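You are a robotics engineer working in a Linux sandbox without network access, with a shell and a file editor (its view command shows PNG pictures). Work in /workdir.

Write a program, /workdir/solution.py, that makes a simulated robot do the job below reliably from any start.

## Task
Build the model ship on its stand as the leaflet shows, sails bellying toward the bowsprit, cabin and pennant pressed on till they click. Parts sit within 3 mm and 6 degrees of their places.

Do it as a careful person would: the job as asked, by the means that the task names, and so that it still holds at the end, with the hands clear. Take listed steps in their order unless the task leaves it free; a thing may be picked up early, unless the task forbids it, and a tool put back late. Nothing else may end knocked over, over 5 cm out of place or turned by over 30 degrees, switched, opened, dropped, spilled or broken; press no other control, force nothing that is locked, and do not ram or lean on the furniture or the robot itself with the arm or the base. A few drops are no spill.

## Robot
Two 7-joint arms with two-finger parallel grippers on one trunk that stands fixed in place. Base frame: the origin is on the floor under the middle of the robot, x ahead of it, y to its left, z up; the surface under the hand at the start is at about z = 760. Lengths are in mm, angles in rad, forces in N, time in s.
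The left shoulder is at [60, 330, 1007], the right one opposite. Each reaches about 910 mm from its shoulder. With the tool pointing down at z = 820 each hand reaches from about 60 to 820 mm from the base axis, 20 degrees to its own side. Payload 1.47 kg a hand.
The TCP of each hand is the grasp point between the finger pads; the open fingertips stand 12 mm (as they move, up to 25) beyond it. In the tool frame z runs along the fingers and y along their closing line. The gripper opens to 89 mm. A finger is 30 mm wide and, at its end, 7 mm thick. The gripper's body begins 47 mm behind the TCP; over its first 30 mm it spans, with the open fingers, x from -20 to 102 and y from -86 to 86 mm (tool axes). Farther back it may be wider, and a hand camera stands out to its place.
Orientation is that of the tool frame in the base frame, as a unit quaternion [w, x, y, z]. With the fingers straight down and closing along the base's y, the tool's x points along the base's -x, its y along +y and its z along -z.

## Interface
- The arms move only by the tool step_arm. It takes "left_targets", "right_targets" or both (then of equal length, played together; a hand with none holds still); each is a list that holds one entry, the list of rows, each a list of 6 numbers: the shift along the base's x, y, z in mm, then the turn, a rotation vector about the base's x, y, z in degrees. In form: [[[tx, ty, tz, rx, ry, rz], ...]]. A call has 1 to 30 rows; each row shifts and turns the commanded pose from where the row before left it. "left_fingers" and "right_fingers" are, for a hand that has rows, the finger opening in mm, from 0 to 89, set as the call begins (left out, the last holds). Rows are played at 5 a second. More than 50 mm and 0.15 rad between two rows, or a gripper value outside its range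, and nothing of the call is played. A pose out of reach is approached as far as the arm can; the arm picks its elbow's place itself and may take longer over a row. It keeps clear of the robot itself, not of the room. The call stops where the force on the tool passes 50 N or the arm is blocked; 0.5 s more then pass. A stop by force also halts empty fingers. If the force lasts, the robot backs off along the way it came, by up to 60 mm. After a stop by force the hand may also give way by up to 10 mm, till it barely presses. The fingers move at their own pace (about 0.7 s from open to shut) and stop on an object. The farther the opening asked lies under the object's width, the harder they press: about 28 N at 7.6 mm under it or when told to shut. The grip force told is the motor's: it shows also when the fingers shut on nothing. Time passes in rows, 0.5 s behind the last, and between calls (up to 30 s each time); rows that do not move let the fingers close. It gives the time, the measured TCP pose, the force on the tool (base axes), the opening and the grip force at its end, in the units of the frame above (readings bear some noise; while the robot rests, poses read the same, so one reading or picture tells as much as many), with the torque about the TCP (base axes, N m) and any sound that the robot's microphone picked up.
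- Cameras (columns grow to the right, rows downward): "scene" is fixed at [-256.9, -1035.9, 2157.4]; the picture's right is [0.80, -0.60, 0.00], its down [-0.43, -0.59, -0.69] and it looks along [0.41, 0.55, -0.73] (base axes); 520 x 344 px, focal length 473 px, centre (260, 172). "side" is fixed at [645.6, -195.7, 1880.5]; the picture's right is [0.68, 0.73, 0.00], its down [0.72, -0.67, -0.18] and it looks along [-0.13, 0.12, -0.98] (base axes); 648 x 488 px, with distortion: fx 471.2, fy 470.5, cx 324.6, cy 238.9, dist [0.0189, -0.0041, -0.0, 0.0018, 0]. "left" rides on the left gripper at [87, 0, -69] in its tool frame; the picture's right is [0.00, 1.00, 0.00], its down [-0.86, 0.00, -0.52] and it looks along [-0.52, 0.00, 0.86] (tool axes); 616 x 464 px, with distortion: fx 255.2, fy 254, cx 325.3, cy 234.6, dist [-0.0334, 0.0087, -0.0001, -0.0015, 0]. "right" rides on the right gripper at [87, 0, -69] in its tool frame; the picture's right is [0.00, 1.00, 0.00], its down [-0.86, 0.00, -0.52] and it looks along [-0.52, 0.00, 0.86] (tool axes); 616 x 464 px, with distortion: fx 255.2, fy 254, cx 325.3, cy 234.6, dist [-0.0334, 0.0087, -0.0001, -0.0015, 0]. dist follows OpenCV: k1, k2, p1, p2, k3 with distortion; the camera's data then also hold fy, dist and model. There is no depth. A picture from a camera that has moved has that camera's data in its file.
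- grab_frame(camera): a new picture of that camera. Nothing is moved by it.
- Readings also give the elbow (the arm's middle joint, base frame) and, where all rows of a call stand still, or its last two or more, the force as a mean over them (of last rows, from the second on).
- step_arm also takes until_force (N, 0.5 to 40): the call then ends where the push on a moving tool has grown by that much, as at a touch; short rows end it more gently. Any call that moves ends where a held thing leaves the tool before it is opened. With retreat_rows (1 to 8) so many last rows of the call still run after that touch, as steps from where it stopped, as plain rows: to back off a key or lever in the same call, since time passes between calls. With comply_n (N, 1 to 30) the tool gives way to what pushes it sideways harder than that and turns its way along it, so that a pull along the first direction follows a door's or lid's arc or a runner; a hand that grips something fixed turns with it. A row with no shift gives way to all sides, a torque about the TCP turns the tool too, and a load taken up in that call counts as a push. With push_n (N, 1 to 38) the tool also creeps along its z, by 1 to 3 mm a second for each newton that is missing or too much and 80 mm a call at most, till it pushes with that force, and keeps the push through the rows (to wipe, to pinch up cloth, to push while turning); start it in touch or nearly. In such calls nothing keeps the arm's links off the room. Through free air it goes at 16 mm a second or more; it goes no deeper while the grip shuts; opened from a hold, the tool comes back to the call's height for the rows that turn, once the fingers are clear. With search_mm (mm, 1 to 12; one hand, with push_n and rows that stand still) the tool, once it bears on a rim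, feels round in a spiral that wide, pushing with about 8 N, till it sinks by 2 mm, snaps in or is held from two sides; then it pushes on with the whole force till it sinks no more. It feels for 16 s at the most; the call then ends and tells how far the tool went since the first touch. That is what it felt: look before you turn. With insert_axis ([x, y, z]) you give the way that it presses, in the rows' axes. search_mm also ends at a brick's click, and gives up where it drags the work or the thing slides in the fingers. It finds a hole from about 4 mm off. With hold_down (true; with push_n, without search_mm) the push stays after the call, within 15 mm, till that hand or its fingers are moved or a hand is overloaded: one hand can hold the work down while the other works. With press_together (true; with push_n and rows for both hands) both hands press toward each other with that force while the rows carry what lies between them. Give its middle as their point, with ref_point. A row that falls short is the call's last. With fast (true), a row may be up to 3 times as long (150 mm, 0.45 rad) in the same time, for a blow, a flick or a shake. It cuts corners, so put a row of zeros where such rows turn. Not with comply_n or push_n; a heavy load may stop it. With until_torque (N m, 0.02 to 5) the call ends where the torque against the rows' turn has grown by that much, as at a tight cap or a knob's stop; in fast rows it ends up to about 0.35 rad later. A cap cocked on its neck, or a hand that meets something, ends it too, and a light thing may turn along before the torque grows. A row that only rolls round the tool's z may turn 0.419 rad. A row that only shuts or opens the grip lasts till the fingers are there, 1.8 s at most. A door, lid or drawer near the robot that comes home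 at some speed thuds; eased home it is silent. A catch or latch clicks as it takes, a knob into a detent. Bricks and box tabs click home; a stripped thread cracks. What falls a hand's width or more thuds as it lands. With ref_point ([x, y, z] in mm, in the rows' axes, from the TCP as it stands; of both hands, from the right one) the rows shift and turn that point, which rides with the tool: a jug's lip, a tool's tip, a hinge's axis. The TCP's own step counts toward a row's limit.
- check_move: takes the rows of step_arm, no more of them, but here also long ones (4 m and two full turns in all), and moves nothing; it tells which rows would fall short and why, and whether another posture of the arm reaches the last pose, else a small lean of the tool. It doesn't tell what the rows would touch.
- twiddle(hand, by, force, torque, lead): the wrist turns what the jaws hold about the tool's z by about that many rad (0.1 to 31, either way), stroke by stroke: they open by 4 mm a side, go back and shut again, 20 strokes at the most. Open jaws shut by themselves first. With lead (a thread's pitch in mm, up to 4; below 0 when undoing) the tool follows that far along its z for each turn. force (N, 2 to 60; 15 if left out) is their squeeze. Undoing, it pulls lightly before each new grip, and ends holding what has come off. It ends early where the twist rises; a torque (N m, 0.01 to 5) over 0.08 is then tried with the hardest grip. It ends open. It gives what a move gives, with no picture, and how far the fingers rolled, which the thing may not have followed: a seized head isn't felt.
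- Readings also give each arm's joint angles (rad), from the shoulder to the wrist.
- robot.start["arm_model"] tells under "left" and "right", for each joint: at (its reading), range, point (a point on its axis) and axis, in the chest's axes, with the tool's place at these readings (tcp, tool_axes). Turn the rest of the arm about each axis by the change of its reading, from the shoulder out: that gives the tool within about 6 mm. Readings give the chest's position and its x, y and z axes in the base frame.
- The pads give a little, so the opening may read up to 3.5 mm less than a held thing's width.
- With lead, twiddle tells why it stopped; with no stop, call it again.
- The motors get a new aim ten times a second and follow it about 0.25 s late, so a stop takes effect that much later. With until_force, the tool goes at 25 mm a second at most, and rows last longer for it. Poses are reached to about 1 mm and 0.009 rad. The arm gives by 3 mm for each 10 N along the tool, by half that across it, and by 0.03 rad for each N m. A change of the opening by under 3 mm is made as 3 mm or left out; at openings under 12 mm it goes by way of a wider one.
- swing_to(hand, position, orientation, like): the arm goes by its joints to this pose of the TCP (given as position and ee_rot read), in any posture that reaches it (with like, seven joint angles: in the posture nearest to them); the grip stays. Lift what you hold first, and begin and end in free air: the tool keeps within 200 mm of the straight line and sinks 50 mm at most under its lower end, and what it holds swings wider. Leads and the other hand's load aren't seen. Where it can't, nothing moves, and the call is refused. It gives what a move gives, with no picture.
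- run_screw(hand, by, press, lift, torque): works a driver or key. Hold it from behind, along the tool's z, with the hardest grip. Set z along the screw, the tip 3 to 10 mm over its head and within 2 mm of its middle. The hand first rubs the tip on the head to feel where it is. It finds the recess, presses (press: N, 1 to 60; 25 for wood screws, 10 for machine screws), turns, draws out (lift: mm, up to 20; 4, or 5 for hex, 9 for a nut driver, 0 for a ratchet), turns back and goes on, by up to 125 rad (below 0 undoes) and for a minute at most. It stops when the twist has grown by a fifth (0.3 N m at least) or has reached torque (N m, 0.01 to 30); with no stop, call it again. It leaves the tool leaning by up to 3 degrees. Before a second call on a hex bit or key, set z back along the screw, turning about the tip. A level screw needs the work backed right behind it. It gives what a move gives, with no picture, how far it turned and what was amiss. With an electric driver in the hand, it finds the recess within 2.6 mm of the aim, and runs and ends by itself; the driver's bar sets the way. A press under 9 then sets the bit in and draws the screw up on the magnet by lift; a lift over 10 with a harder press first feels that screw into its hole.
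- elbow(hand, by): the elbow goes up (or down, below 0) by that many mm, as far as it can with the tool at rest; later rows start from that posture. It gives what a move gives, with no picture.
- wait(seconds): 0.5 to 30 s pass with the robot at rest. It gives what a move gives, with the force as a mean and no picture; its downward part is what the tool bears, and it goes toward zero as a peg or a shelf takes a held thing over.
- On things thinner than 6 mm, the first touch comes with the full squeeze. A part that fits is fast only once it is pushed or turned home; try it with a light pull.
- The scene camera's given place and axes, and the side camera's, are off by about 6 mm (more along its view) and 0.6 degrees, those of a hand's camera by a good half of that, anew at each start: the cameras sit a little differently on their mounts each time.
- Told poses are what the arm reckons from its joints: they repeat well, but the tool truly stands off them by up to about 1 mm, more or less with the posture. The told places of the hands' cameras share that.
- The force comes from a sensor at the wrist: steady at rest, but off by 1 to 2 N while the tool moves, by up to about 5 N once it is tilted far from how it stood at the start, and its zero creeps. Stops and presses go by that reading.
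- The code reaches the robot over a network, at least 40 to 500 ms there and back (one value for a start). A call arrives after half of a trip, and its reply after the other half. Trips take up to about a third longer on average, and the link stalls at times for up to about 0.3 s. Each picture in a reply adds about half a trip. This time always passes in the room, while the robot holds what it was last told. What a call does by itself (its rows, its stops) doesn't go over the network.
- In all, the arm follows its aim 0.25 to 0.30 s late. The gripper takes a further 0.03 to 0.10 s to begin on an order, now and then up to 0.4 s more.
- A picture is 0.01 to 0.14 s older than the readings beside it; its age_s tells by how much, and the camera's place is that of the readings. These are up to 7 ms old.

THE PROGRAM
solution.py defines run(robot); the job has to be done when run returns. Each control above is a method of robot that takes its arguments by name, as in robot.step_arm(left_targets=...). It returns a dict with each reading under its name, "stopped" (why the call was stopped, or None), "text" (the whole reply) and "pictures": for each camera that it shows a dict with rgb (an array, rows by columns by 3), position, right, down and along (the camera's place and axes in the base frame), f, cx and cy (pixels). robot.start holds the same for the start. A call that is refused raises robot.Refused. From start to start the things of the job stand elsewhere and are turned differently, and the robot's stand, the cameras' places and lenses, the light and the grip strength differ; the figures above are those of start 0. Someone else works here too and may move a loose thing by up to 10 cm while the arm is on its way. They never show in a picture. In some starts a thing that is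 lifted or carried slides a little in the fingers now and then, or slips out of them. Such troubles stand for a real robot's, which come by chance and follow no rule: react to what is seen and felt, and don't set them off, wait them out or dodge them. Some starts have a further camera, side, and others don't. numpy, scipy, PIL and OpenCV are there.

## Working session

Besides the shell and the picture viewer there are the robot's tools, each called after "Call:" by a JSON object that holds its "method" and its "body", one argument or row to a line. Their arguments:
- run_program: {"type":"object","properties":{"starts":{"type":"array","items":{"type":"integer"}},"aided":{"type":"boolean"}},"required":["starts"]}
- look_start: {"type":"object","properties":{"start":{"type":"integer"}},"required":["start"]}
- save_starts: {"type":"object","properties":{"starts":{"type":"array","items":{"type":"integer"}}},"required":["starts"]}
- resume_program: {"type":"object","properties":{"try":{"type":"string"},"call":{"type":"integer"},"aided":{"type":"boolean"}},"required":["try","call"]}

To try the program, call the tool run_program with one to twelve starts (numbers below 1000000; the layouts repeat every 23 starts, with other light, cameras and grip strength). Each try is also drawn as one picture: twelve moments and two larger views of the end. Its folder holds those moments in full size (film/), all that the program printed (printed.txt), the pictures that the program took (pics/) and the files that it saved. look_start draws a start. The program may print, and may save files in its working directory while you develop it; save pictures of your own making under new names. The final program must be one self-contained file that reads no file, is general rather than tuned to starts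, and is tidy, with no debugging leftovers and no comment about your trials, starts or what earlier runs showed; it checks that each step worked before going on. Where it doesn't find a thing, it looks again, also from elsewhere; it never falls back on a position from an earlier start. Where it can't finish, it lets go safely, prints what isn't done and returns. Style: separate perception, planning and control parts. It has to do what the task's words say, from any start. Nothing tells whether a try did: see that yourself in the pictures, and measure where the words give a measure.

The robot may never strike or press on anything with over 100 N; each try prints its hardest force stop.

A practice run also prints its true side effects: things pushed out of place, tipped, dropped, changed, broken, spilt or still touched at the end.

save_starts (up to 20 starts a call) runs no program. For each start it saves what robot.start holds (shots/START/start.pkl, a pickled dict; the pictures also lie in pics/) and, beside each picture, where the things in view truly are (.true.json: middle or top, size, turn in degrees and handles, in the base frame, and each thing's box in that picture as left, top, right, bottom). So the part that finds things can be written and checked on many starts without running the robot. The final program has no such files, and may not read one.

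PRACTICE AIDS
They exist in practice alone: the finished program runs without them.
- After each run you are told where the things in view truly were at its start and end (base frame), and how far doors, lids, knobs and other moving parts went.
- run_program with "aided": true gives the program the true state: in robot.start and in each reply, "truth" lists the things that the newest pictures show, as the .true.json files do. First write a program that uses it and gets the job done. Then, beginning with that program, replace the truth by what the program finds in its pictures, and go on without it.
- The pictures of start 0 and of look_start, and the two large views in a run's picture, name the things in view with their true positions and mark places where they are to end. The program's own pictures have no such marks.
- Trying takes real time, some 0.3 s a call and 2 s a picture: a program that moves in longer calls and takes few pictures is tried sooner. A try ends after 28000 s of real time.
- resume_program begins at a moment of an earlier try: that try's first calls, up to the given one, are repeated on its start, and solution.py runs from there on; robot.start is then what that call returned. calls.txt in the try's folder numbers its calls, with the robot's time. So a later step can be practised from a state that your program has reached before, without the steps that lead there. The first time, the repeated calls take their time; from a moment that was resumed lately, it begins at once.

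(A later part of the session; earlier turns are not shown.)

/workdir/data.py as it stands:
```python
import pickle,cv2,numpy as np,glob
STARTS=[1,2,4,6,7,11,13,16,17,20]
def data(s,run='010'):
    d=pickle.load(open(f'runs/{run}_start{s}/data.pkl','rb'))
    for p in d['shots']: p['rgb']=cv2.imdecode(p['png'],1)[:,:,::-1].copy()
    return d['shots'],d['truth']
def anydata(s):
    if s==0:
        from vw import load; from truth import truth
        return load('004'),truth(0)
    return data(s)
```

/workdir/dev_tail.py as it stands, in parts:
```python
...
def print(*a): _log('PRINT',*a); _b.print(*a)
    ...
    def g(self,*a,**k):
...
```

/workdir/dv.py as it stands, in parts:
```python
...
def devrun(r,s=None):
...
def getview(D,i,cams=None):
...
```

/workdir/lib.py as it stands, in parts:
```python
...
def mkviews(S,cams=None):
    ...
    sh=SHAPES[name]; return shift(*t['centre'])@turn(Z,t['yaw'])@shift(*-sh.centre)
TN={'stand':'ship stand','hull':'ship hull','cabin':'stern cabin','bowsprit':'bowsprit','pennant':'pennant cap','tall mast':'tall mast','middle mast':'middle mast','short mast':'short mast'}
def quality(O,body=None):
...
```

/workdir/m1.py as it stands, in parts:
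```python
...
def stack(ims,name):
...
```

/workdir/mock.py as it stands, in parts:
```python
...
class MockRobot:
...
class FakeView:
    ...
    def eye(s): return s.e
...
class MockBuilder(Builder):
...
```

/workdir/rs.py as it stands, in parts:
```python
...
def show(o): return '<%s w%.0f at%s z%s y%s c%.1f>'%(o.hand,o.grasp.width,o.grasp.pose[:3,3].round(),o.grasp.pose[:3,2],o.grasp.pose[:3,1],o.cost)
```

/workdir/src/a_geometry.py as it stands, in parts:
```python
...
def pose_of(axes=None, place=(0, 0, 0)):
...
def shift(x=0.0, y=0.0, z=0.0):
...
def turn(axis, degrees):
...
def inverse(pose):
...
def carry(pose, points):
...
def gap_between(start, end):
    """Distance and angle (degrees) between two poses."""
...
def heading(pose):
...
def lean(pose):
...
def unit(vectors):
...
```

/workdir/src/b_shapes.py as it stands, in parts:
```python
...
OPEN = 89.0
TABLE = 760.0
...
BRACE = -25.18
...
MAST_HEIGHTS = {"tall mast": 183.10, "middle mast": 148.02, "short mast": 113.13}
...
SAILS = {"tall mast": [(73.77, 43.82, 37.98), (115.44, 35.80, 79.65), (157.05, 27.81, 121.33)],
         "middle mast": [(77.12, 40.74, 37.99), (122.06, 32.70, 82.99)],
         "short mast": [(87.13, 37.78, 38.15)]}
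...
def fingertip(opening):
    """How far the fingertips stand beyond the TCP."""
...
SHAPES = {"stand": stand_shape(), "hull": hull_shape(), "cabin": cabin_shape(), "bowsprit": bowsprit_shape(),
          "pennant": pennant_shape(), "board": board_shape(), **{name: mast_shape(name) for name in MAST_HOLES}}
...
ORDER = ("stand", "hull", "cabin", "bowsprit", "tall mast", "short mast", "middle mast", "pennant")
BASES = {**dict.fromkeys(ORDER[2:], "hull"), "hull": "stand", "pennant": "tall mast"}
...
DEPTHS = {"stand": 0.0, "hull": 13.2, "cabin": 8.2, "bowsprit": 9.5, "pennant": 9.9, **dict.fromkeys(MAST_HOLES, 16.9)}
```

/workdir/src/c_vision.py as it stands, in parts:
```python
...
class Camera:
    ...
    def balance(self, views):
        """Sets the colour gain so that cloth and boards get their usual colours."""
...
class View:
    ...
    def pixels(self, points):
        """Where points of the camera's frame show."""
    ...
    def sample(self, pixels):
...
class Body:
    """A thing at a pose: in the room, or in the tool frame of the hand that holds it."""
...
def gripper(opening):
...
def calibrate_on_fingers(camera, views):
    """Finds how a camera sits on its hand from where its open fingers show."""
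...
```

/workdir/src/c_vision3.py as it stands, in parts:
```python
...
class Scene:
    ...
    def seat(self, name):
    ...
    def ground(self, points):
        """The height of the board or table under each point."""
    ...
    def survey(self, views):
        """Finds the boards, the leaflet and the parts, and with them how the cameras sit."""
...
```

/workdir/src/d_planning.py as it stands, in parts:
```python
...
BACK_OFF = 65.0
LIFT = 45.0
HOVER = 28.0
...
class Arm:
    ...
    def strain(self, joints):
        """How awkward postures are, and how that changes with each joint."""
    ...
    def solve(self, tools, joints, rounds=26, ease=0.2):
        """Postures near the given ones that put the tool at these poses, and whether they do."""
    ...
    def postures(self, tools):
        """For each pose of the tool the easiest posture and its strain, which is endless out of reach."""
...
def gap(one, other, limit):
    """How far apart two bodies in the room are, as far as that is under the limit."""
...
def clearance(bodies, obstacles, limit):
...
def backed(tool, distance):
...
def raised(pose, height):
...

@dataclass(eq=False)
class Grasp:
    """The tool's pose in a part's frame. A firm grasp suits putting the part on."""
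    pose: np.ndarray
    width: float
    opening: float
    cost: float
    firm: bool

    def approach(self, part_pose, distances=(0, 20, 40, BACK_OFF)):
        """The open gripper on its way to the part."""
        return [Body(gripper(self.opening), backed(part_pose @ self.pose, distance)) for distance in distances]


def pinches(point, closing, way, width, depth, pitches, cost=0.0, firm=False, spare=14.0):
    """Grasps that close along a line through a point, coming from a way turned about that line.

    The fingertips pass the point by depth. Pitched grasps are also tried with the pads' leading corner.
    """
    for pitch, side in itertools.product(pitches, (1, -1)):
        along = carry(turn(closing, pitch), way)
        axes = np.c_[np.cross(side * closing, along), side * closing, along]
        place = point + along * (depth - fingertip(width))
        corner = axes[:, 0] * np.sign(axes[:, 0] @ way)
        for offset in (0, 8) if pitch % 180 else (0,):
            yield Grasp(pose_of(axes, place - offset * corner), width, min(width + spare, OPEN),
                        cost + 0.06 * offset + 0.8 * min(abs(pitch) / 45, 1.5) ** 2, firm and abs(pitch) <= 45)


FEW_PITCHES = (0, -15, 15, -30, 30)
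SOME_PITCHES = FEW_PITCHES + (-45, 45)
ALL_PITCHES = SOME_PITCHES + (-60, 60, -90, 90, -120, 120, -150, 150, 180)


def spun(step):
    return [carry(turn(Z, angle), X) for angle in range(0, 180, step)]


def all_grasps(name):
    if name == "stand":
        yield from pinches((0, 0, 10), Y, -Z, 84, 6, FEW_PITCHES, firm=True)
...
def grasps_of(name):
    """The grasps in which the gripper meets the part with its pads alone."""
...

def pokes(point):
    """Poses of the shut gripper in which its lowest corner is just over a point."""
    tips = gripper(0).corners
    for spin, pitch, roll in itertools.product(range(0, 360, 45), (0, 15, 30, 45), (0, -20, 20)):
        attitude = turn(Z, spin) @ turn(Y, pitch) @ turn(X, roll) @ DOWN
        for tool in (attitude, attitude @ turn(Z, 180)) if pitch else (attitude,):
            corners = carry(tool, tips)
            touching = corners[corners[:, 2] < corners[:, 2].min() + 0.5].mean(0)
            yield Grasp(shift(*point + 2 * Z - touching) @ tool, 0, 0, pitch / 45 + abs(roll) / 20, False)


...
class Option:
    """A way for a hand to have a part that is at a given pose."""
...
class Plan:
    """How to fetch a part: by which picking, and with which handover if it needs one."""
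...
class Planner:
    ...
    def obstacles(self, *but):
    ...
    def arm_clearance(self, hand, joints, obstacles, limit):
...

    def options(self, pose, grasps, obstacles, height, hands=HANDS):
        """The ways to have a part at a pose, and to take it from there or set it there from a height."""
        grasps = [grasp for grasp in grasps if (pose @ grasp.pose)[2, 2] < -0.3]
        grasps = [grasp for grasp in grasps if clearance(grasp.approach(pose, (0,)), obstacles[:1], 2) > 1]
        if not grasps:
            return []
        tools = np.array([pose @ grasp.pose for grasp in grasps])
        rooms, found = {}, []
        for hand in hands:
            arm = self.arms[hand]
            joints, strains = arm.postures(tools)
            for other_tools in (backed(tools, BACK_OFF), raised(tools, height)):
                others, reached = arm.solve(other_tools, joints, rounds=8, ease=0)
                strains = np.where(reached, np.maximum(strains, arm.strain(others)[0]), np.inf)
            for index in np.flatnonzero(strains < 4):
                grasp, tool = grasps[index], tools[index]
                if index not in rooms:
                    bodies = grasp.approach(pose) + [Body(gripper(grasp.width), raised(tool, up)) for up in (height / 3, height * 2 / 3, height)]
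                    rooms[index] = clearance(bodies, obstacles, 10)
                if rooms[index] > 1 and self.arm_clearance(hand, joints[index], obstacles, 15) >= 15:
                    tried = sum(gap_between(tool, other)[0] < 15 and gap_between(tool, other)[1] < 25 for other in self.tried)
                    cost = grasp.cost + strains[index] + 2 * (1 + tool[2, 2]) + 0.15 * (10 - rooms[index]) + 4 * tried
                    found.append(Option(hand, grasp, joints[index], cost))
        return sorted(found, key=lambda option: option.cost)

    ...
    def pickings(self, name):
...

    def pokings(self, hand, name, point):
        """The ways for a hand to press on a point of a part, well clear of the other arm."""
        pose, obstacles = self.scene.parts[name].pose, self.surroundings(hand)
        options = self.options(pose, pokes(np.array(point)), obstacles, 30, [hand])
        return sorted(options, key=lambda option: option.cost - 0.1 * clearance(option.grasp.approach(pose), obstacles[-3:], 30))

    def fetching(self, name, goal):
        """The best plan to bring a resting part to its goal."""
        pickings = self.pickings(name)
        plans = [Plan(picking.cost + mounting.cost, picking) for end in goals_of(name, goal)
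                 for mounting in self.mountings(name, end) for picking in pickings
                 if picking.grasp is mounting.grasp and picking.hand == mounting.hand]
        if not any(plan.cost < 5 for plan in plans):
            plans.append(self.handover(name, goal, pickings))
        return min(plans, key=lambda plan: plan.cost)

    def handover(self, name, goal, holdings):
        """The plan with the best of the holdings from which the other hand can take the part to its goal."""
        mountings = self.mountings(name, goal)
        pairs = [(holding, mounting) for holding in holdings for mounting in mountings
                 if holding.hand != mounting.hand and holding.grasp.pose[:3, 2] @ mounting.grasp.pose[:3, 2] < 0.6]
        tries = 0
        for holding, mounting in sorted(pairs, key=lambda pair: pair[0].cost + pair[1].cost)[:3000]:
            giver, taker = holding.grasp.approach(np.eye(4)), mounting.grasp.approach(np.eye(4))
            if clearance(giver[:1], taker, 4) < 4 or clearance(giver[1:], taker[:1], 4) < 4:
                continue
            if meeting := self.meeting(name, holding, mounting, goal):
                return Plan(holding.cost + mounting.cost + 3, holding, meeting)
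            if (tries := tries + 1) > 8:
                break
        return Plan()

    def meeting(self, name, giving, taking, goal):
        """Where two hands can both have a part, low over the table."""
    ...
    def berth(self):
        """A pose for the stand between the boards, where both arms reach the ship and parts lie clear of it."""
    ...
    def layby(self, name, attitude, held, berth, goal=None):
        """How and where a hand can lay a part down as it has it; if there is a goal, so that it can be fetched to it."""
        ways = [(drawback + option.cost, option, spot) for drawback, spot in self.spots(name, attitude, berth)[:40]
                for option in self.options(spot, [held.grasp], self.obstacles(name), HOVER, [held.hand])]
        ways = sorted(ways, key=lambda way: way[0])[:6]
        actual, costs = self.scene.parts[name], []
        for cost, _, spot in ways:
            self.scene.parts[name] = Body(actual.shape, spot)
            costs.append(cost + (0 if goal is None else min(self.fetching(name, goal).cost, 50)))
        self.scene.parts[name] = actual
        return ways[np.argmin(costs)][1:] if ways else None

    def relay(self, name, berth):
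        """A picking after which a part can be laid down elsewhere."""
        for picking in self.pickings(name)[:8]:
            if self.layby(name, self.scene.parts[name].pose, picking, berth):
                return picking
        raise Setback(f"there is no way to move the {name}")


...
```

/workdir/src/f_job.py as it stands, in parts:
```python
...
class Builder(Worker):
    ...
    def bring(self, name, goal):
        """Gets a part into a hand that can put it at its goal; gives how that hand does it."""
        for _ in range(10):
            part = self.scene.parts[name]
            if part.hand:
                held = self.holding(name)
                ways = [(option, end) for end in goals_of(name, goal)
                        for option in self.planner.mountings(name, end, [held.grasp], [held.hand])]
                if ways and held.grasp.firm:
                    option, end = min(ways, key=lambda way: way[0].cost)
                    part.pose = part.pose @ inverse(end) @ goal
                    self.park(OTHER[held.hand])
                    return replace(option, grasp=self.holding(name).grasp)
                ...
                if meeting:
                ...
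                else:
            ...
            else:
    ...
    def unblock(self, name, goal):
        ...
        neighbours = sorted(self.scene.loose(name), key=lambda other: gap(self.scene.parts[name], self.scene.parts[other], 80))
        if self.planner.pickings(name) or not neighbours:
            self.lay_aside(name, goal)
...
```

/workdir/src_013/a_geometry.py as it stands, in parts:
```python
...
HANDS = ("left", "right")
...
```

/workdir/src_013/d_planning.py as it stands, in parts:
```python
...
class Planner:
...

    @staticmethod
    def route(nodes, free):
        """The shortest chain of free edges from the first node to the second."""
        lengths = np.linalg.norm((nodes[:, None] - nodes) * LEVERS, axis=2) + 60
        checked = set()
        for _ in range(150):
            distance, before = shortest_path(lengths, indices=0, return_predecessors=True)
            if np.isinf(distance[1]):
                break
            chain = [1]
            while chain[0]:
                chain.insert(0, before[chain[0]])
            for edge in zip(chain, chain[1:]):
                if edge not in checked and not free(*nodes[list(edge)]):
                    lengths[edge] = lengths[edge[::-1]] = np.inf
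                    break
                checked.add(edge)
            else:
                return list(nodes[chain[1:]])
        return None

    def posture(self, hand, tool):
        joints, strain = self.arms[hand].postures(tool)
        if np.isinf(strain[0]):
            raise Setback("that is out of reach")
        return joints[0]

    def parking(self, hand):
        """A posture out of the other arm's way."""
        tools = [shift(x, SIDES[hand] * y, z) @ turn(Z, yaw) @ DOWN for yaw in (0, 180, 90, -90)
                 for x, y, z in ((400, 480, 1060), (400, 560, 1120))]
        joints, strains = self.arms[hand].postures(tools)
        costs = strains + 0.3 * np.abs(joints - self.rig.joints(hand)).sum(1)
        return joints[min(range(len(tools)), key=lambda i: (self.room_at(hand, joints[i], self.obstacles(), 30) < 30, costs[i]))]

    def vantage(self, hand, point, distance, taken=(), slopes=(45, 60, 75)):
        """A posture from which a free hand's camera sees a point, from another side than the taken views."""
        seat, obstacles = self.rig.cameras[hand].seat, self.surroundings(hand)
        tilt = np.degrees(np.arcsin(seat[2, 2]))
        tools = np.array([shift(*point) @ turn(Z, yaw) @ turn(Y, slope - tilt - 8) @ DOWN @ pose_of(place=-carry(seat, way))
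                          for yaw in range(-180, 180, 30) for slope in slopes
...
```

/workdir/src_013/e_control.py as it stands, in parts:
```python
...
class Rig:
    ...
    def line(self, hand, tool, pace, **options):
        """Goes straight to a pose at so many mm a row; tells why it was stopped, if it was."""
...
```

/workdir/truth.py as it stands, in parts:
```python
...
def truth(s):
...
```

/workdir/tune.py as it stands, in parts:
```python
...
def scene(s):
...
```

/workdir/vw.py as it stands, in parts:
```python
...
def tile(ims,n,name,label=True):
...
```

```bash
cd /workdir && export OMP_NUM_THREADS=1 OPENBLAS_NUM_THREADS=1; cat > t15.py <<'E'
from rs import *
from truth import truth
for n in (1,4,11,16,17,22):
    b=mock.MockBuilder(mock.MockRobot(n)); b.n=n; b.survey(); sc=b.scene; be=b.planner.berth()
    P=sc.parts['pennant'].pose; t=truth(n)['pennant cap']
    for k in ORDER[:-1]: sc.parts[k].pose=sc.seat(k) if k in BASES else be; sc.built.append(k)
    pk=b.planner.pickings('pennant')
    print(n,'pen',P[:3,3].round(1),'axis',P[:3,2],'flag',P[:3,0],t['centre'],t['tilt'],'ground',sc.ground(P[:3,3]),'low',carry(P,SHAPES['pennant'].corners)[:,2].min().round(1),'front/back',round(sc.front),sc.back,'berth',be[:2,3].round(),len(pk),[show(o) for o in pk[:2]])
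    G=[g for g in grasps_of('pennant') if (P@g.pose)[2,2]<-0.3]; ob=b.planner.obstacles('pennant')
    R=sorted([(min(c),int(np.argmin(c)),round(float(min(b.planner.arms[h].postures(P@g.pose)[1][0] for h in HANDS)),1),g.width,(P@g.pose)[:3,2].round(1).tolist()) for g in G for c in [[round(float(clearance(g.approach(P),[o],10)),1) for o in ob]]])[::-1]
    print('   ',R[:5])
E
python3 t15.py
```

```text
1 pen [792.1  41.2 760. ] axis [ 0. -0.  1.] flag [-0.48 -0.88  0.  ] [787.0, 32.0, 780.0] 0 ground 760.0 low 760.0 front/back 518 835.0 berth [578. -78.] 0 []
    [(10.0, 0, inf, 3.2, [0.2, 0.4, -0.9]), (10.0, 0, inf, 3.2, [0.2, 0.4, -0.9]), (10.0, 0, inf, 3.2, [0.1, 0.2, -1.0]), (10.0, 0, inf, 3.2, [0.1, 0.2, -1.0]), (10.0, 0, inf, 3.2, [0.1, 0.2, -1.0])]
4 pen [625.4 449.2 767.8] axis [ 0.15  0.99 -0.01] flag [-0.97  0.14 -0.2 ] [620.0, 470.0, 765.0] 90 ground 760.0 low 760.2 front/back 538 835.0 berth [598. -18.] 0 []
    [(-2.4, 1, 0.0, 14.8, [0.2, -0.0, -1.0]), (-2.4, 1, 0.0, 14.8, [0.2, -0.0, -1.0]), (-3.6, 0, 0.0, 14.8, [-0.3, 0.0, -0.9]), (-3.6, 0, 0.0, 14.8, [-0.3, 0.0, -0.9]), (-3.7, 0, 0.1, 14.8, [0.2, 0.5, -0.9])]
11 pen [685.2 314.7 767.6] axis [ 0.27  0.96 -0.  ] flag [-0.95  0.26 -0.2 ] [682.0, 337.0, 765.0] 90 ground 760.0 low 760.1 front/back 546 835.0 berth [ 606. -110.] 0 []
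    [(-2.5, 1, 0.0, 14.8, [0.2, -0.1, -1.0]), (-2.5, 1, 0.0, 14.8, [0.2, -0.1, -1.0]), (-3.6, 0, 0.6, 14.8, [-0.3, 0.1, -0.9]), (-3.6, 0, 0.6, 14.8, [-0.3, 0.1, -0.9]), (-3.9, 0, 0.1, 14.8, [0.3, 0.4, -0.8])]
16 pen [436.3 352.5 766.6] axis [-1.   -0.04  0.01] flag [ 0.01 -0.23  0.97] [417.0, 349.0, 777.0] 90 ground 760.0 low 759.2 front/back 445 736.0 berth [585.  57.] 0 []
    [(-2.7, 0, 1.8, 14.8, [-0.0, 0.2, -1.0]), (-2.7, 0, 1.5, 14.8, [-0.0, 0.2, -1.0]), (-2.7, 0, 1.4, 14.8, [-0.0, 0.2, -1.0]), (-2.7, 0, 1.4, 14.8, [-0.0, 0.2, -1.0]), (-3.3, 0, 0.4, 3.2, [-0.0, 0.2, -1.0])]
17 pen [629.1  36.6 767.4] axis [-0.01 -1.   -0.02] flag [ 0.98 -0.01 -0.18] [639.0, 17.0, 765.0] 90 ground 760.0 low 759.8 front/back 481 785.0 berth [561. -59.] 0 []
    [(-3.8, 0, 0.1, 14.8, [-0.2, -0.5, -0.9]), (-3.8, 0, 0.1, 14.8, [-0.2, -0.5, -0.9]), (-4.8, 0, 0.1, 14.8, [-0.1, -0.9, -0.5]), (-4.9, 7, 0.1, 14.8, [-0.2, 0.0, -1.0]), (-4.9, 7, 0.1, 14.8, [-0.2, 0.0, -1.0])]
22 pen [444.9 176.7 772. ] axis [ 0.16 -0.99  0.  ] flag [ 0.97  0.15 -0.17] [459.0, 159.0, 770.0] 90 ground 760.0 low 764.6 front/back 367 659.0 berth [527. -18.] 0 []
    [(1.0, 0, 0.6, 14.8, [-0.1, -0.5, -0.9]), (1.0, 0, 0.6, 14.8, [-0.1, -0.5, -0.9]), (0.4, 0, 0.4, 14.8, [0.3, 0.1, -0.9]), (0.4, 0, 0.2, 14.8, [0.3, 0.1, -0.9]), (-0.6, 1, 0.2, 14.8, [0.0, -0.9, -0.5])]
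```

```bash
cd /workdir && python3 - <<'E'
from dv import *
from data import *
S,T=data(1); ims=[]
for i in (1,10,11): ims.append(cv2.resize(S[i]['rgb'][::-1,::-1],(460,346)))
S,T=data(4)
for i in (1,10,11): ims.append(cv2.resize(S[i]['rgb'][::-1,::-1],(460,346)))
tile(ims,3,'v/a.png')
E
```

```text
(no output)
```

View /workdir/v/a.png

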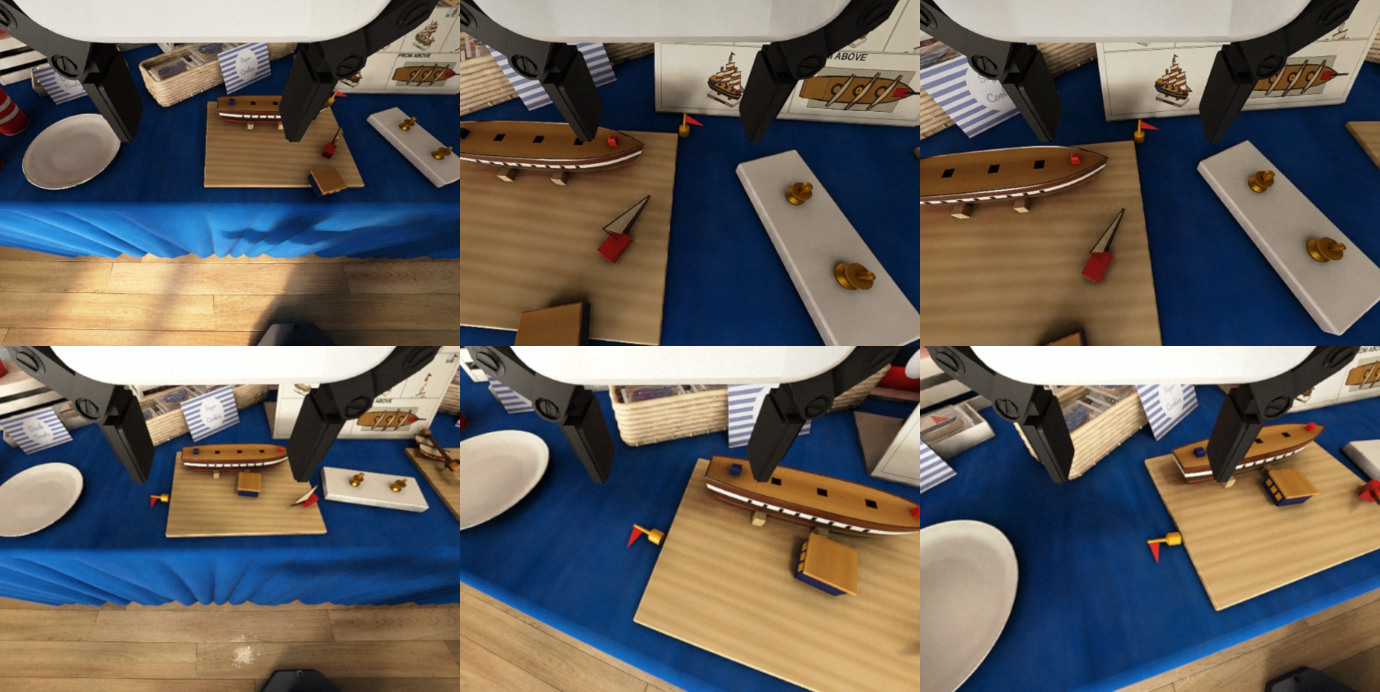

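```bash
cd /workdir && python3 - <<'E'
f='src/d_planning.py'
s=open(f).read()
a=s.index('@dataclass(eq=False)\nclass Grasp'); b=s.index('def pokes(')
s=s[:a]+'''@dataclass(eq=False)
class Grasp:
    """The tool's pose in a part's frame. A firm grasp suits putting the part on."""
    pose: np.ndarray
    width: float
    opening: float
    cost: float
    firm: bool

    def approach(self, part_pose, distances=(0, 20, 40, BACK_OFF)):
        """The open gripper on its way to the part."""
        return [Body(gripper(self.opening), backed(part_pose @ self.pose, distance)) for distance in distances]

    def suits(self, name):
        """Whether the gripper meets the part with its pads alone, and only where it is meant to."""
        part = Body(SHAPES[name], np.eye(4))
        return (clearance(self.approach(part.pose, (0, 25)), [part], 2) > 0.8
                and gap(Body(gripper(self.width + 3), self.pose), part, 2) > 0.3)


@dataclass
class Pinch:
    """A place where a part can be gripped.

    The fingers close along a line through the point, and come from the way, pitched about that line
    by so many degrees at most. Their tips pass the point by depth. Where the part is round, both
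    directions may be spun about its upright axis.
    """
    point: tuple
    closing: np.ndarray
    way: np.ndarray
    width: float
    depth: float
    pitch: float
    cost: float = 0.0
    firm: bool = False
    spare: float = 14.0
    round: bool = False

    def grasp(self, spin, pitch, side, offset, depth):
        """The grasp with the point off the pads' middle by offset, toward their leading corner."""
        closing, way = carry(turn(Z, spin), [self.closing, self.way])
        along = carry(turn(closing, pitch), way)
        axes = np.c_[np.cross(side * closing, along), side * closing, along]
        place = self.point + axes @ (offset * (-1 if axes[:, 0] @ way > 0 else 1), 0, depth - fingertip(self.width))
        cost = self.cost + 0.06 * abs(offset) + 0.3 * (self.depth - depth) + 0.8 * min(abs(pitch) / 45, 1.5) ** 2
        return Grasp(pose_of(axes, place), self.width, min(self.width + self.spare, OPEN), cost, self.firm and abs(pitch) <= 55)

    def usual_grasps(self):
        pitches = {sign * pitch for pitch in (0, 15, 30, 45, 60, 90, 120, 150, 180) for sign in (1, -1) if pitch <= self.pitch}
        for spin, pitch, side in itertools.product(range(0, 180, 30) if self.round else (0,), sorted(pitches), (1, -1)):
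            yield from (self.grasp(spin, pitch, side, offset, self.depth) for offset in ((0, 8) if pitch else (0,)))

    def random_grasp(self, pose, random):
        """Any grasp here; on a round part that lies, the closing line is about level."""
        spin = random.uniform(0, 180) * self.round
        if self.round and lean(pose) > 40:
            spin = np.degrees(np.arctan2(pose[2, 1], pose[2, 0]) - np.arctan2(*self.closing[1::-1])) + random.normal(90, 3)
        return self.grasp(spin, random.uniform(-1, 1) * self.pitch, random.choice((1, -1)), random.uniform(-11, 11.5),
                          random.uniform(0.55, 1) * self.depth)


def pinches_of(name):
    if name == "stand":
        yield Pinch((0, 0, 10), Y, -Z, 84, 6, 30, firm=True)
        yield Pinch((0, 0, 9), Z, Y, 18.6, 25, 180, 3)
    elif name == "hull":
        for x in (-10, -70, 50):
            yield Pinch((x, 0, 37), Y, -Z, 52, 10, 180, abs(x + 10) / 30, firm=x == -10, spare=20)
            yield Pinch((x + 30, 0, 22), Z, Y, 44.5, 8, 180, 2 + abs(x + 10) / 30, spare=24)
    elif name == "cabin":
        for closing, width in ((Y, 44.7), (X, 47.1)):
            yield Pinch((0, 0, 21), closing, -Z, width, 10, 180, firm=True, spare=18)
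            yield Pinch((0, 0, 4), closing, Z, width - 3, 5, 45, 2, spare=18)
        for way in (X, Y, -X, -Y):
            yield Pinch(13 * (Z - way), Z, way, 25.9, 5, 45, 2)
    elif name == "bowsprit":
        spar = unit(np.array([0.92, 0, 0.38]))
        yield Pinch((1, 0, 10), Y, -Z, 17.7, 6.5, 180, firm=True)
        yield Pinch((-4, 0, 8), Z, Y, 16.5, 5, 180, 2)
        yield Pinch((42, 0, 22.3), Y, -spar, 4.4, 5, 180, 3)
        yield Pinch((42, 0, 22.3), np.cross(spar, Y), -spar, 4.4, 5, 180, 3)
    elif name == "pennant":
        yield Pinch((0, 0, 7.5), Y, -Z, 14.8, 5.5, 180, firm=True, spare=12, round=True)
        yield Pinch((0, 0, 3), Y, Z, 14.8, 5, 45, 1, spare=12, round=True)
        yield Pinch((0, 0, 30), Y, -Z, 3.2, 7, 180, 2.5, firm=True, spare=12)
    else:
        yield Pinch((0, 0, MAST_HEIGHTS[name] - 9), Y, -Z, 16, 7.5, 120, firm=True, spare=12, round=True)
        yield Pinch((0, 0, 1.4), Y, Z, 24.1, 6, 120, 1.5, round=True)
        for closing in (X, Y):
            yield Pinch((0, 0, -10), closing, Z, 10.1, 5, 120, 2)
        for (yard, _, _), roll in itertools.product(SAILS[name][:2], (0, -25, 25, -50, 50, -90, 90)):
            way = carry(turn(Z, BRACE + roll), X)
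            yield Pinch((0, 0, yard - 21), np.cross(Z, way), way, 7.2, 5, 45, abs(roll) / 40)


@lru_cache(maxsize=None)
def grasps_of(name):
    return [grasp for pinch in pinches_of(name) for grasp in pinch.usual_grasps() if grasp.suits(name)]


def goals_of(name, goal):
    return [goal, goal @ turn(Z, 180)] if name == "cabin" else [goal]


'''+s[b:]
a=s.index('    def options(self'); b=s.index('    def pokings(self')
s=s[:a]+'''    @staticmethod
    def from_above(pose, grasps):
        """The grasps that come down on a part at this pose, and stay over the table."""
        tools = [pose @ grasp.pose for grasp in grasps]
        return [grasp for grasp, tool in zip(grasps, tools)
                if tool[2, 2] < -0.3 and carry(tool, gripper(grasp.opening).corners)[:, 2].min() > TABLE + 1]

    def options(self, pose, grasps, obstacles, height, hands=HANDS):
        """The ways to have a part at a pose, and to take it from there or set it there from a height."""
        grasps = self.from_above(pose, grasps)
        if not grasps:
            return []
        tools = np.array([pose @ grasp.pose for grasp in grasps])
        rooms, found = {}, []
        for hand in hands:
            arm = self.arms[hand]
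            joints, strains = arm.postures(tools)
            for other_tools in (backed(tools, BACK_OFF), raised(tools, height)):
                others, reached = arm.solve(other_tools, joints, rounds=8, ease=0)
                strains = np.where(reached, np.maximum(strains, arm.strain(others)[0]), np.inf)
            for index in np.flatnonzero(strains < 4):
                grasp, tool = grasps[index], tools[index]
                if index not in rooms:
                    shut = [Body(gripper(grasp.width + 2), raised(tool, up)) for up in np.linspace(0, height, 4)]
                    rooms[index] = clearance(grasp.approach(pose) + shut, obstacles, 10)
                if rooms[index] > 0.8 and self.arm_clearance(hand, joints[index], obstacles, 15) >= 15:
                    tried = sum(np.less(gap_between(tool, other), (15, 25)).all() for other in self.tried)
                    cost = grasp.cost + strains[index] + 2 * (1 + tool[2, 2]) + 0.15 * (10 - rooms[index]) + 4 * tried
                    found.append(Option(hand, grasp, joints[index], cost))
        return sorted(found, key=lambda option: option.cost)

    def mountings(self, name, goal, grasps, hands=HANDS):
        return self.options(goal, [grasp for grasp in grasps if grasp.firm], self.obstacles(name), DEPTHS[name] + HOVER, hands)

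    def pickings(self, name, tries=0):
        """The ways to pick a part up with its usual grasps, and with so many random ones."""
        pose, pinches = self.scene.parts[name].pose, list(pinches_of(name))
        extra = self.from_above(pose, [pinches[index % len(pinches)].random_grasp(pose, self.random) for index in range(tries)])
        return self.options(pose, grasps_of(name) + [grasp for grasp in extra if grasp.suits(name)], self.obstacles(name), LIFT)

'''+s[b:]
a=s.index('    def fetching(self'); b=s.index('    def handover(self')
s=s[:a]+'''    def fetching(self, name, goal, efforts=(0, 3000)):
        """The best plan to bring a resting part to its goal."""
        plans = [Plan()]
        for tries in efforts:
            pickings = self.pickings(name, tries)
            plans += [Plan(picking.cost + mounting.cost, picking) for end in goals_of(name, goal)
                      for mounting in self.mountings(name, end, dict.fromkeys(picking.grasp for picking in pickings))
                      for picking in pickings if picking.grasp is mounting.grasp and picking.hand == mounting.hand]
            if not any(plan.cost < 5 for plan in plans):
                plans.append(self.handover(name, goal, pickings))
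            if any(plan.cost < 7 for plan in plans):
                break
        return min(plans, key=lambda plan: plan.cost)

'''+s[b:]
s=s.replace('mountings = self.mountings(name, goal)\n','mountings = self.mountings(name, goal, grasps_of(name))\n')
s=s.replace('min(self.fetching(name, goal).cost, 50)','min(self.fetching(name, goal, [0]).cost, 50)')
s=s.replace('for picking in self.pickings(name)[:8]:','for picking in self.pickings(name, 3000)[:8]:')
open(f,'w').write(s)
f='src/f_job.py'; s=open(f).read()
s=s.replace('if ways and held.grasp.firm:','if ways:').replace('if self.planner.pickings(name) or','if self.planner.pickings(name, 3000) or')
open(f,'w').write(s)
E
cat > t15.py <<'E'
from rs import *
def one(n):
    b=mock.MockBuilder(mock.MockRobot(n)); b.n=n; b.survey(); sc=b.scene; be=b.planner.berth(); t=time.time()
    for k in ORDER[:-1]: sc.parts[k].pose=sc.seat(k) if k in BASES else be; sc.built.append(k)
    pk=b.planner.pickings('pennant',3000); pl=b.planner.fetching('pennant',sc.seat('pennant'))
    print(n,len(pk),[show(o) for o in pk[:1]],'plan %.1f'%pl.cost,pl.picking and show(pl.picking),pl.meeting and show(pl.meeting.taking),'%.0fs'%(time.time()-t))
mock.Pool(2).map(one,(0,1,4,5,11,16,17,22))
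E
export OMP_NUM_THREADS=1 OPENBLAS_NUM_THREADS=1; python3 t15.py
```

```text
1 0 [] plan inf None None 5s
5 222 ['<left w3 at[ 0.  0. 47.] z[ 0.  0. -1.] y[0. 1. 0.] c2.6>'] plan 6.6 <left w3 at[-4.  0. 46.] z[ 0.26  0.   -0.97] y[-0. -1. -0.] c3.3> None 3s
16 8 ['<left w15 at[22.  5.  6.] z[-0.87 -0.21  0.45] y[ 0.23 -0.97 -0.  ] c4.3>'] plan 8.0 <right w15 at[22.  4. 17.] z[-0.63 -0.12 -0.76] y[ 0.18 -0.98 -0.  ] c4.4> None 2s
22 120 ['<left w15 at[-3. 18. 13.] z[ 0.15 -0.92 -0.35] y[ 0.99  0.16 -0.  ] c3.2>'] plan 9.7 <right w15 at[-4. 20.  3.] z[ 0.18 -0.98 -0.11] y[-0.98 -0.18  0.  ] c4.0> <left w3 at[-4.  0. 46.] z[ 0.26  0.   -0.97] y[-0. -1. -0.] c2.7> 5s
0 440 ['<left w3 at[ 0.  0. 47.] z[ 0.  0. -1.] y[-0. -1. -0.] c2.6>'] plan 5.8 <right w3 at[ 4.  0. 46.] z[-0.26  0.   -0.97] y[0. 1. 0.] c3.2> None 5s
4 19 ['<left w15 at[-5. 21. 13.] z[ 0.22 -0.95  0.22] y[ 0.97  0.23 -0.  ] c3.8>'] plan 10.7 <left w15 at[-4. 21.  9.] z[ 0.2  -0.95  0.25] y[ 0.98  0.21 -0.  ] c4.0> <right w3 at[ 2.  0. 49.] z[-0.5   0.   -0.87] y[-0. -1. -0.] c3.6> 2s
11 6 ['<left w15 at[-3. 21. 12.] z[ 0.16 -0.96  0.25] y[-0.99 -0.16  0.  ] c3.8>'] plan inf None None 2s
17 0 [] plan inf None None 2s
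```

```bash
cd /workdir && export OMP_NUM_THREADS=1 OPENBLAS_NUM_THREADS=1; cat > t16.py <<'E'
from rs import *
for n in (1,17,0):
    b=mock.MockBuilder(mock.MockRobot(n)); b.n=n; b.survey(); sc=b.scene; pl=b.planner; be=pl.berth(); P=sc.parts['pennant'].pose
    pk=pl.pickings('pennant',3000); print(n,'now',len(pk),[show(o) for o in pk[:2]], 'board rel',carry(inverse(sc.boards[0].pose),P[:3,3]),'stand',sc.parts['stand'].pose[:3,3],heading(sc.parts['stand'].pose))
    for k in ORDER[:-1]: sc.parts[k].pose=sc.seat(k) if k in BASES else be; sc.built.append(k)
    pins=list(pinches_of('pennant')); G=[g for g in pl.from_above(P,[pins[i%3].random_grasp(P,pl.random) for i in range(3000)]) if g.suits('pennant')]; ob=pl.obstacles('pennant')
    R=[]
    for h in HANDS:
        J,S=pl.arms[h].postures([P@g.pose for g in G])
        for g,j,st in zip(G,J,S):
            if st<4:
                c=[round(float(clearance(g.approach(P),[o],10)),1) for o in ob]
                R.append((min(c),int(np.argmin(c)),h,round(st,1),round(pl.arm_clearance(h,j,ob,15)),g.width,(P@g.pose)[:3,2].round(1).tolist()))
    print(len(G),len(R)); [print('   ',*r) for r in sorted(R)[::-1][:4]]
E
python3 t16.py
```

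```text
1 now 65 ['<right w3 at[10.  0. 44.] z[-0.61  0.   -0.79] y[0. 1. 0.] c3.9>', '<right w3 at[13.  0. 41.] z[-0.66  0.   -0.75] y[0. 1. 0.] c4.0>'] board rel [163.8  127.12   0.01] stand [ 650.73 -104.13  760.09] 20.227313323981654
370 73
    10.0 0 right 1.6 -42 3.2 [0.2, 0.4, -0.9]
    10.0 0 right 0.9 -40 3.2 [0.2, 0.4, -0.9]
    10.0 0 right 0.6 -39 3.2 [0.3, 0.5, -0.8]
    10.0 0 right 0.5 -37 3.2 [0.2, 0.5, -0.9]
17 now 64 ['<left w15 at[-4. 19.  5.] z[ 0.21 -0.98  0.06] y[-0.98 -0.21  0.  ] c3.3>', '<right w15 at[-4. 19.  5.] z[ 0.21 -0.98  0.06] y[-0.98 -0.21  0.  ] c3.3>'] board rel [169.48  30.07   7.37] stand [ 619.22 -110.1   760.1 ] 125.3181690138861
67 121
    -1.4 6 left 0.1 15 14.8 [-0.0, -0.8, -0.6]
    -1.7 6 left 0.1 15 14.8 [-0.0, -0.8, -0.6]
    -2.5 6 left 0.1 15 14.8 [-0.0, -0.7, -0.7]
    -2.6 6 left 0.1 15 14.8 [-0.0, -0.8, -0.5]
0 now 365 ['<left w3 at[ 0.  0. 47.] z[ 0.  0. -1.] y[-0. -1. -0.] c2.6>', '<left w3 at[ 0.  0. 47.] z[ 0.  0. -1.] y[0. 1. 0.] c2.6>'] board rel [-8.25 -1.68  9.02] stand [663.32 -61.56 760.13] -93.98556127979855
472 625
    10.0 0 right 3.0 15 3.2 [0.1, 0.1, -1.0]
    10.0 0 right 2.8 15 3.2 [0.1, 0.1, -1.0]
    10.0 0 right 2.4 15 3.2 [0.1, 0.2, -1.0]
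    10.0 0 right 2.4 15 3.2 [0.1, 0.1, -1.0]
```

```bash
cd /workdir && export OMP_NUM_THREADS=1 OPENBLAS_NUM_THREADS=1; python3 - <<'E'
from dv import *
ims=[]
for r,s,vi,bi in (('013',7,[98,99],0),('013',3,[27,29],0),('013',7,[82,83],1)):
    D=devrun(r,s); S=D['states'][max(D['states'])]; B=S['boards'][bi]
    for i in vi:
        v=getview(D,i)
        xs=np.arange(-160,160,0.75); ys=np.arange(125,-125,-0.75)
        g=np.stack(np.meshgrid(xs,ys),-1); P=carry(B,np.dstack([g,np.full(g.shape[:2],20. if bi==0 else 29.)]))
        im=v.sample(v.pixels(carry(inverse(v.eye()),P))).astype(np.uint8).copy()
        for x in range(-150,151,50): cv2.line(im,(int((x+160)/.75),0),(int((x+160)/.75),400),(0,255,255),1); cv2.putText(im,str(x),(int((x+160)/.75),330),0,0.4,(255,255,0))
        for y in range(-100,101,50): cv2.line(im,(0,int((125-y)/.75)),(500,int((125-y)/.75)),(0,255,255),1); cv2.putText(im,str(y),(0,int((125-y)/.75)),0,0.4,(255,255,0))
        ims.append(im)
tile(ims,3,'v/a.png')
E
```

```text
(no output)
```

View /workdir/v/a.png

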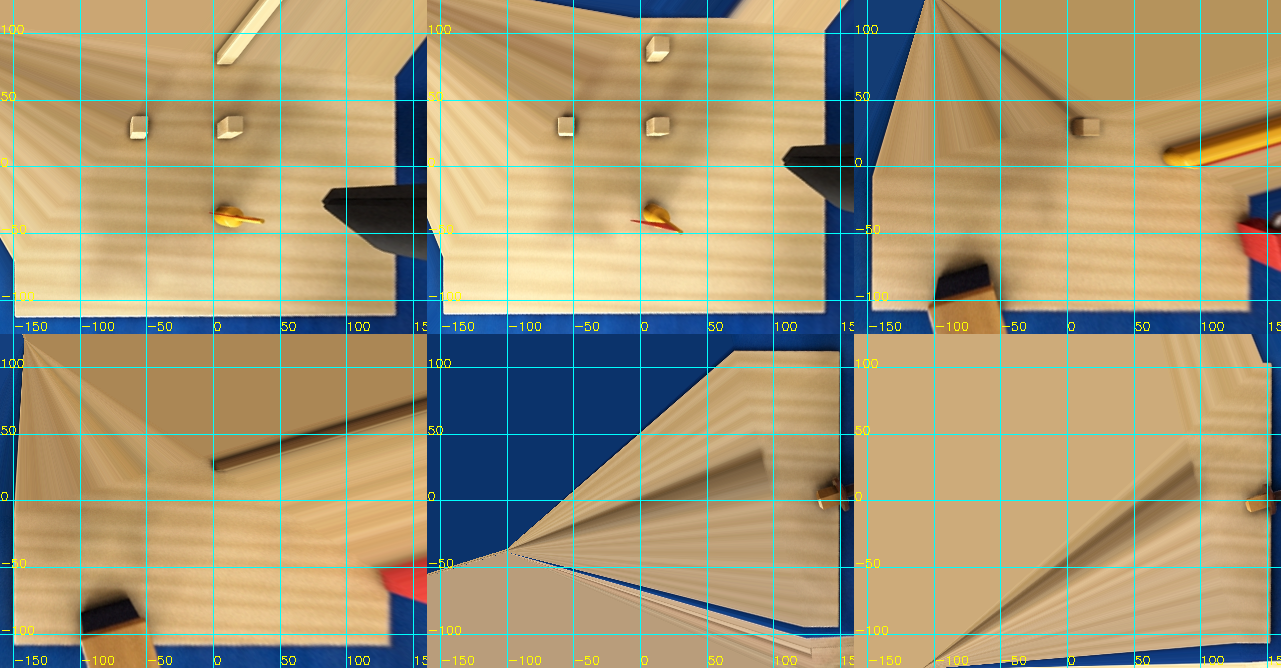

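```bash
cd /workdir && export OMP_NUM_THREADS=1 OPENBLAS_NUM_THREADS=1; python3 - <<'E'
from dv import *
from data import *
ims=[]
for s in (2,7,13):
    S,T=data(s); V,C=mkviews(S)
    for h in HANDS:
        vs=[v for v,x in zip(V,S) if x['tag']=='survey' and v.hand==h]; C[h].balance(vs); calibrate_on_fingers(C[h],vs)
    for bi,n,vi in ((0,'boardA',(2,)),(1,'boardB',(14,))):
        B=shift(*T[n]['centre'][:2],TABLE)@turn(Z,T[n]['yaw']); v=V[vi[0]]
        xs=np.arange(-160,160,0.75); ys=np.arange(125,-50,-0.75)
        g=np.stack(np.meshgrid(xs,ys),-1); P=carry(B,np.dstack([g,np.full(g.shape[:2],23. if bi==0 else 29.)]))
        im=v.sample(v.pixels(carry(inverse(v.eye()),P))).astype(np.uint8).copy()
        for x in range(-150,151,50): cv2.line(im,(int((x+160)/.75),0),(int((x+160)/.75),400),(0,255,255),1); cv2.putText(im,str(x),(int((x+160)/.75),230),0,0.4,(255,255,0))
        for y in range(0,101,50): cv2.line(im,(0,int((125-y)/.75)),(500,int((125-y)/.75)),(0,255,255),1); cv2.putText(im,str(y),(0,int((125-y)/.75)),0,0.4,(255,255,0))
        ims.append(im)
    print(T['boardA']['size'],T['boardB']['size'],carry(inverse(shift(*T['boardA']['centre'][:2],TABLE)@turn(Z,T['boardA']['yaw'])),T['ship hull']['centre']))
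tile(ims[::2]+ims[1::2],3,'v/a.png')
E
```

```text
[310.0, 240.0, 23.0] [310.0, 240.0, 29.0] [-5.09 59.86 36.  ]
[310.0, 240.0, 23.0] [310.0, 240.0, 29.0] [-5. 60. 36.]
[310.0, 240.0, 23.0] [310.0, 240.0, 29.0] [-5. 60. 36.]
```

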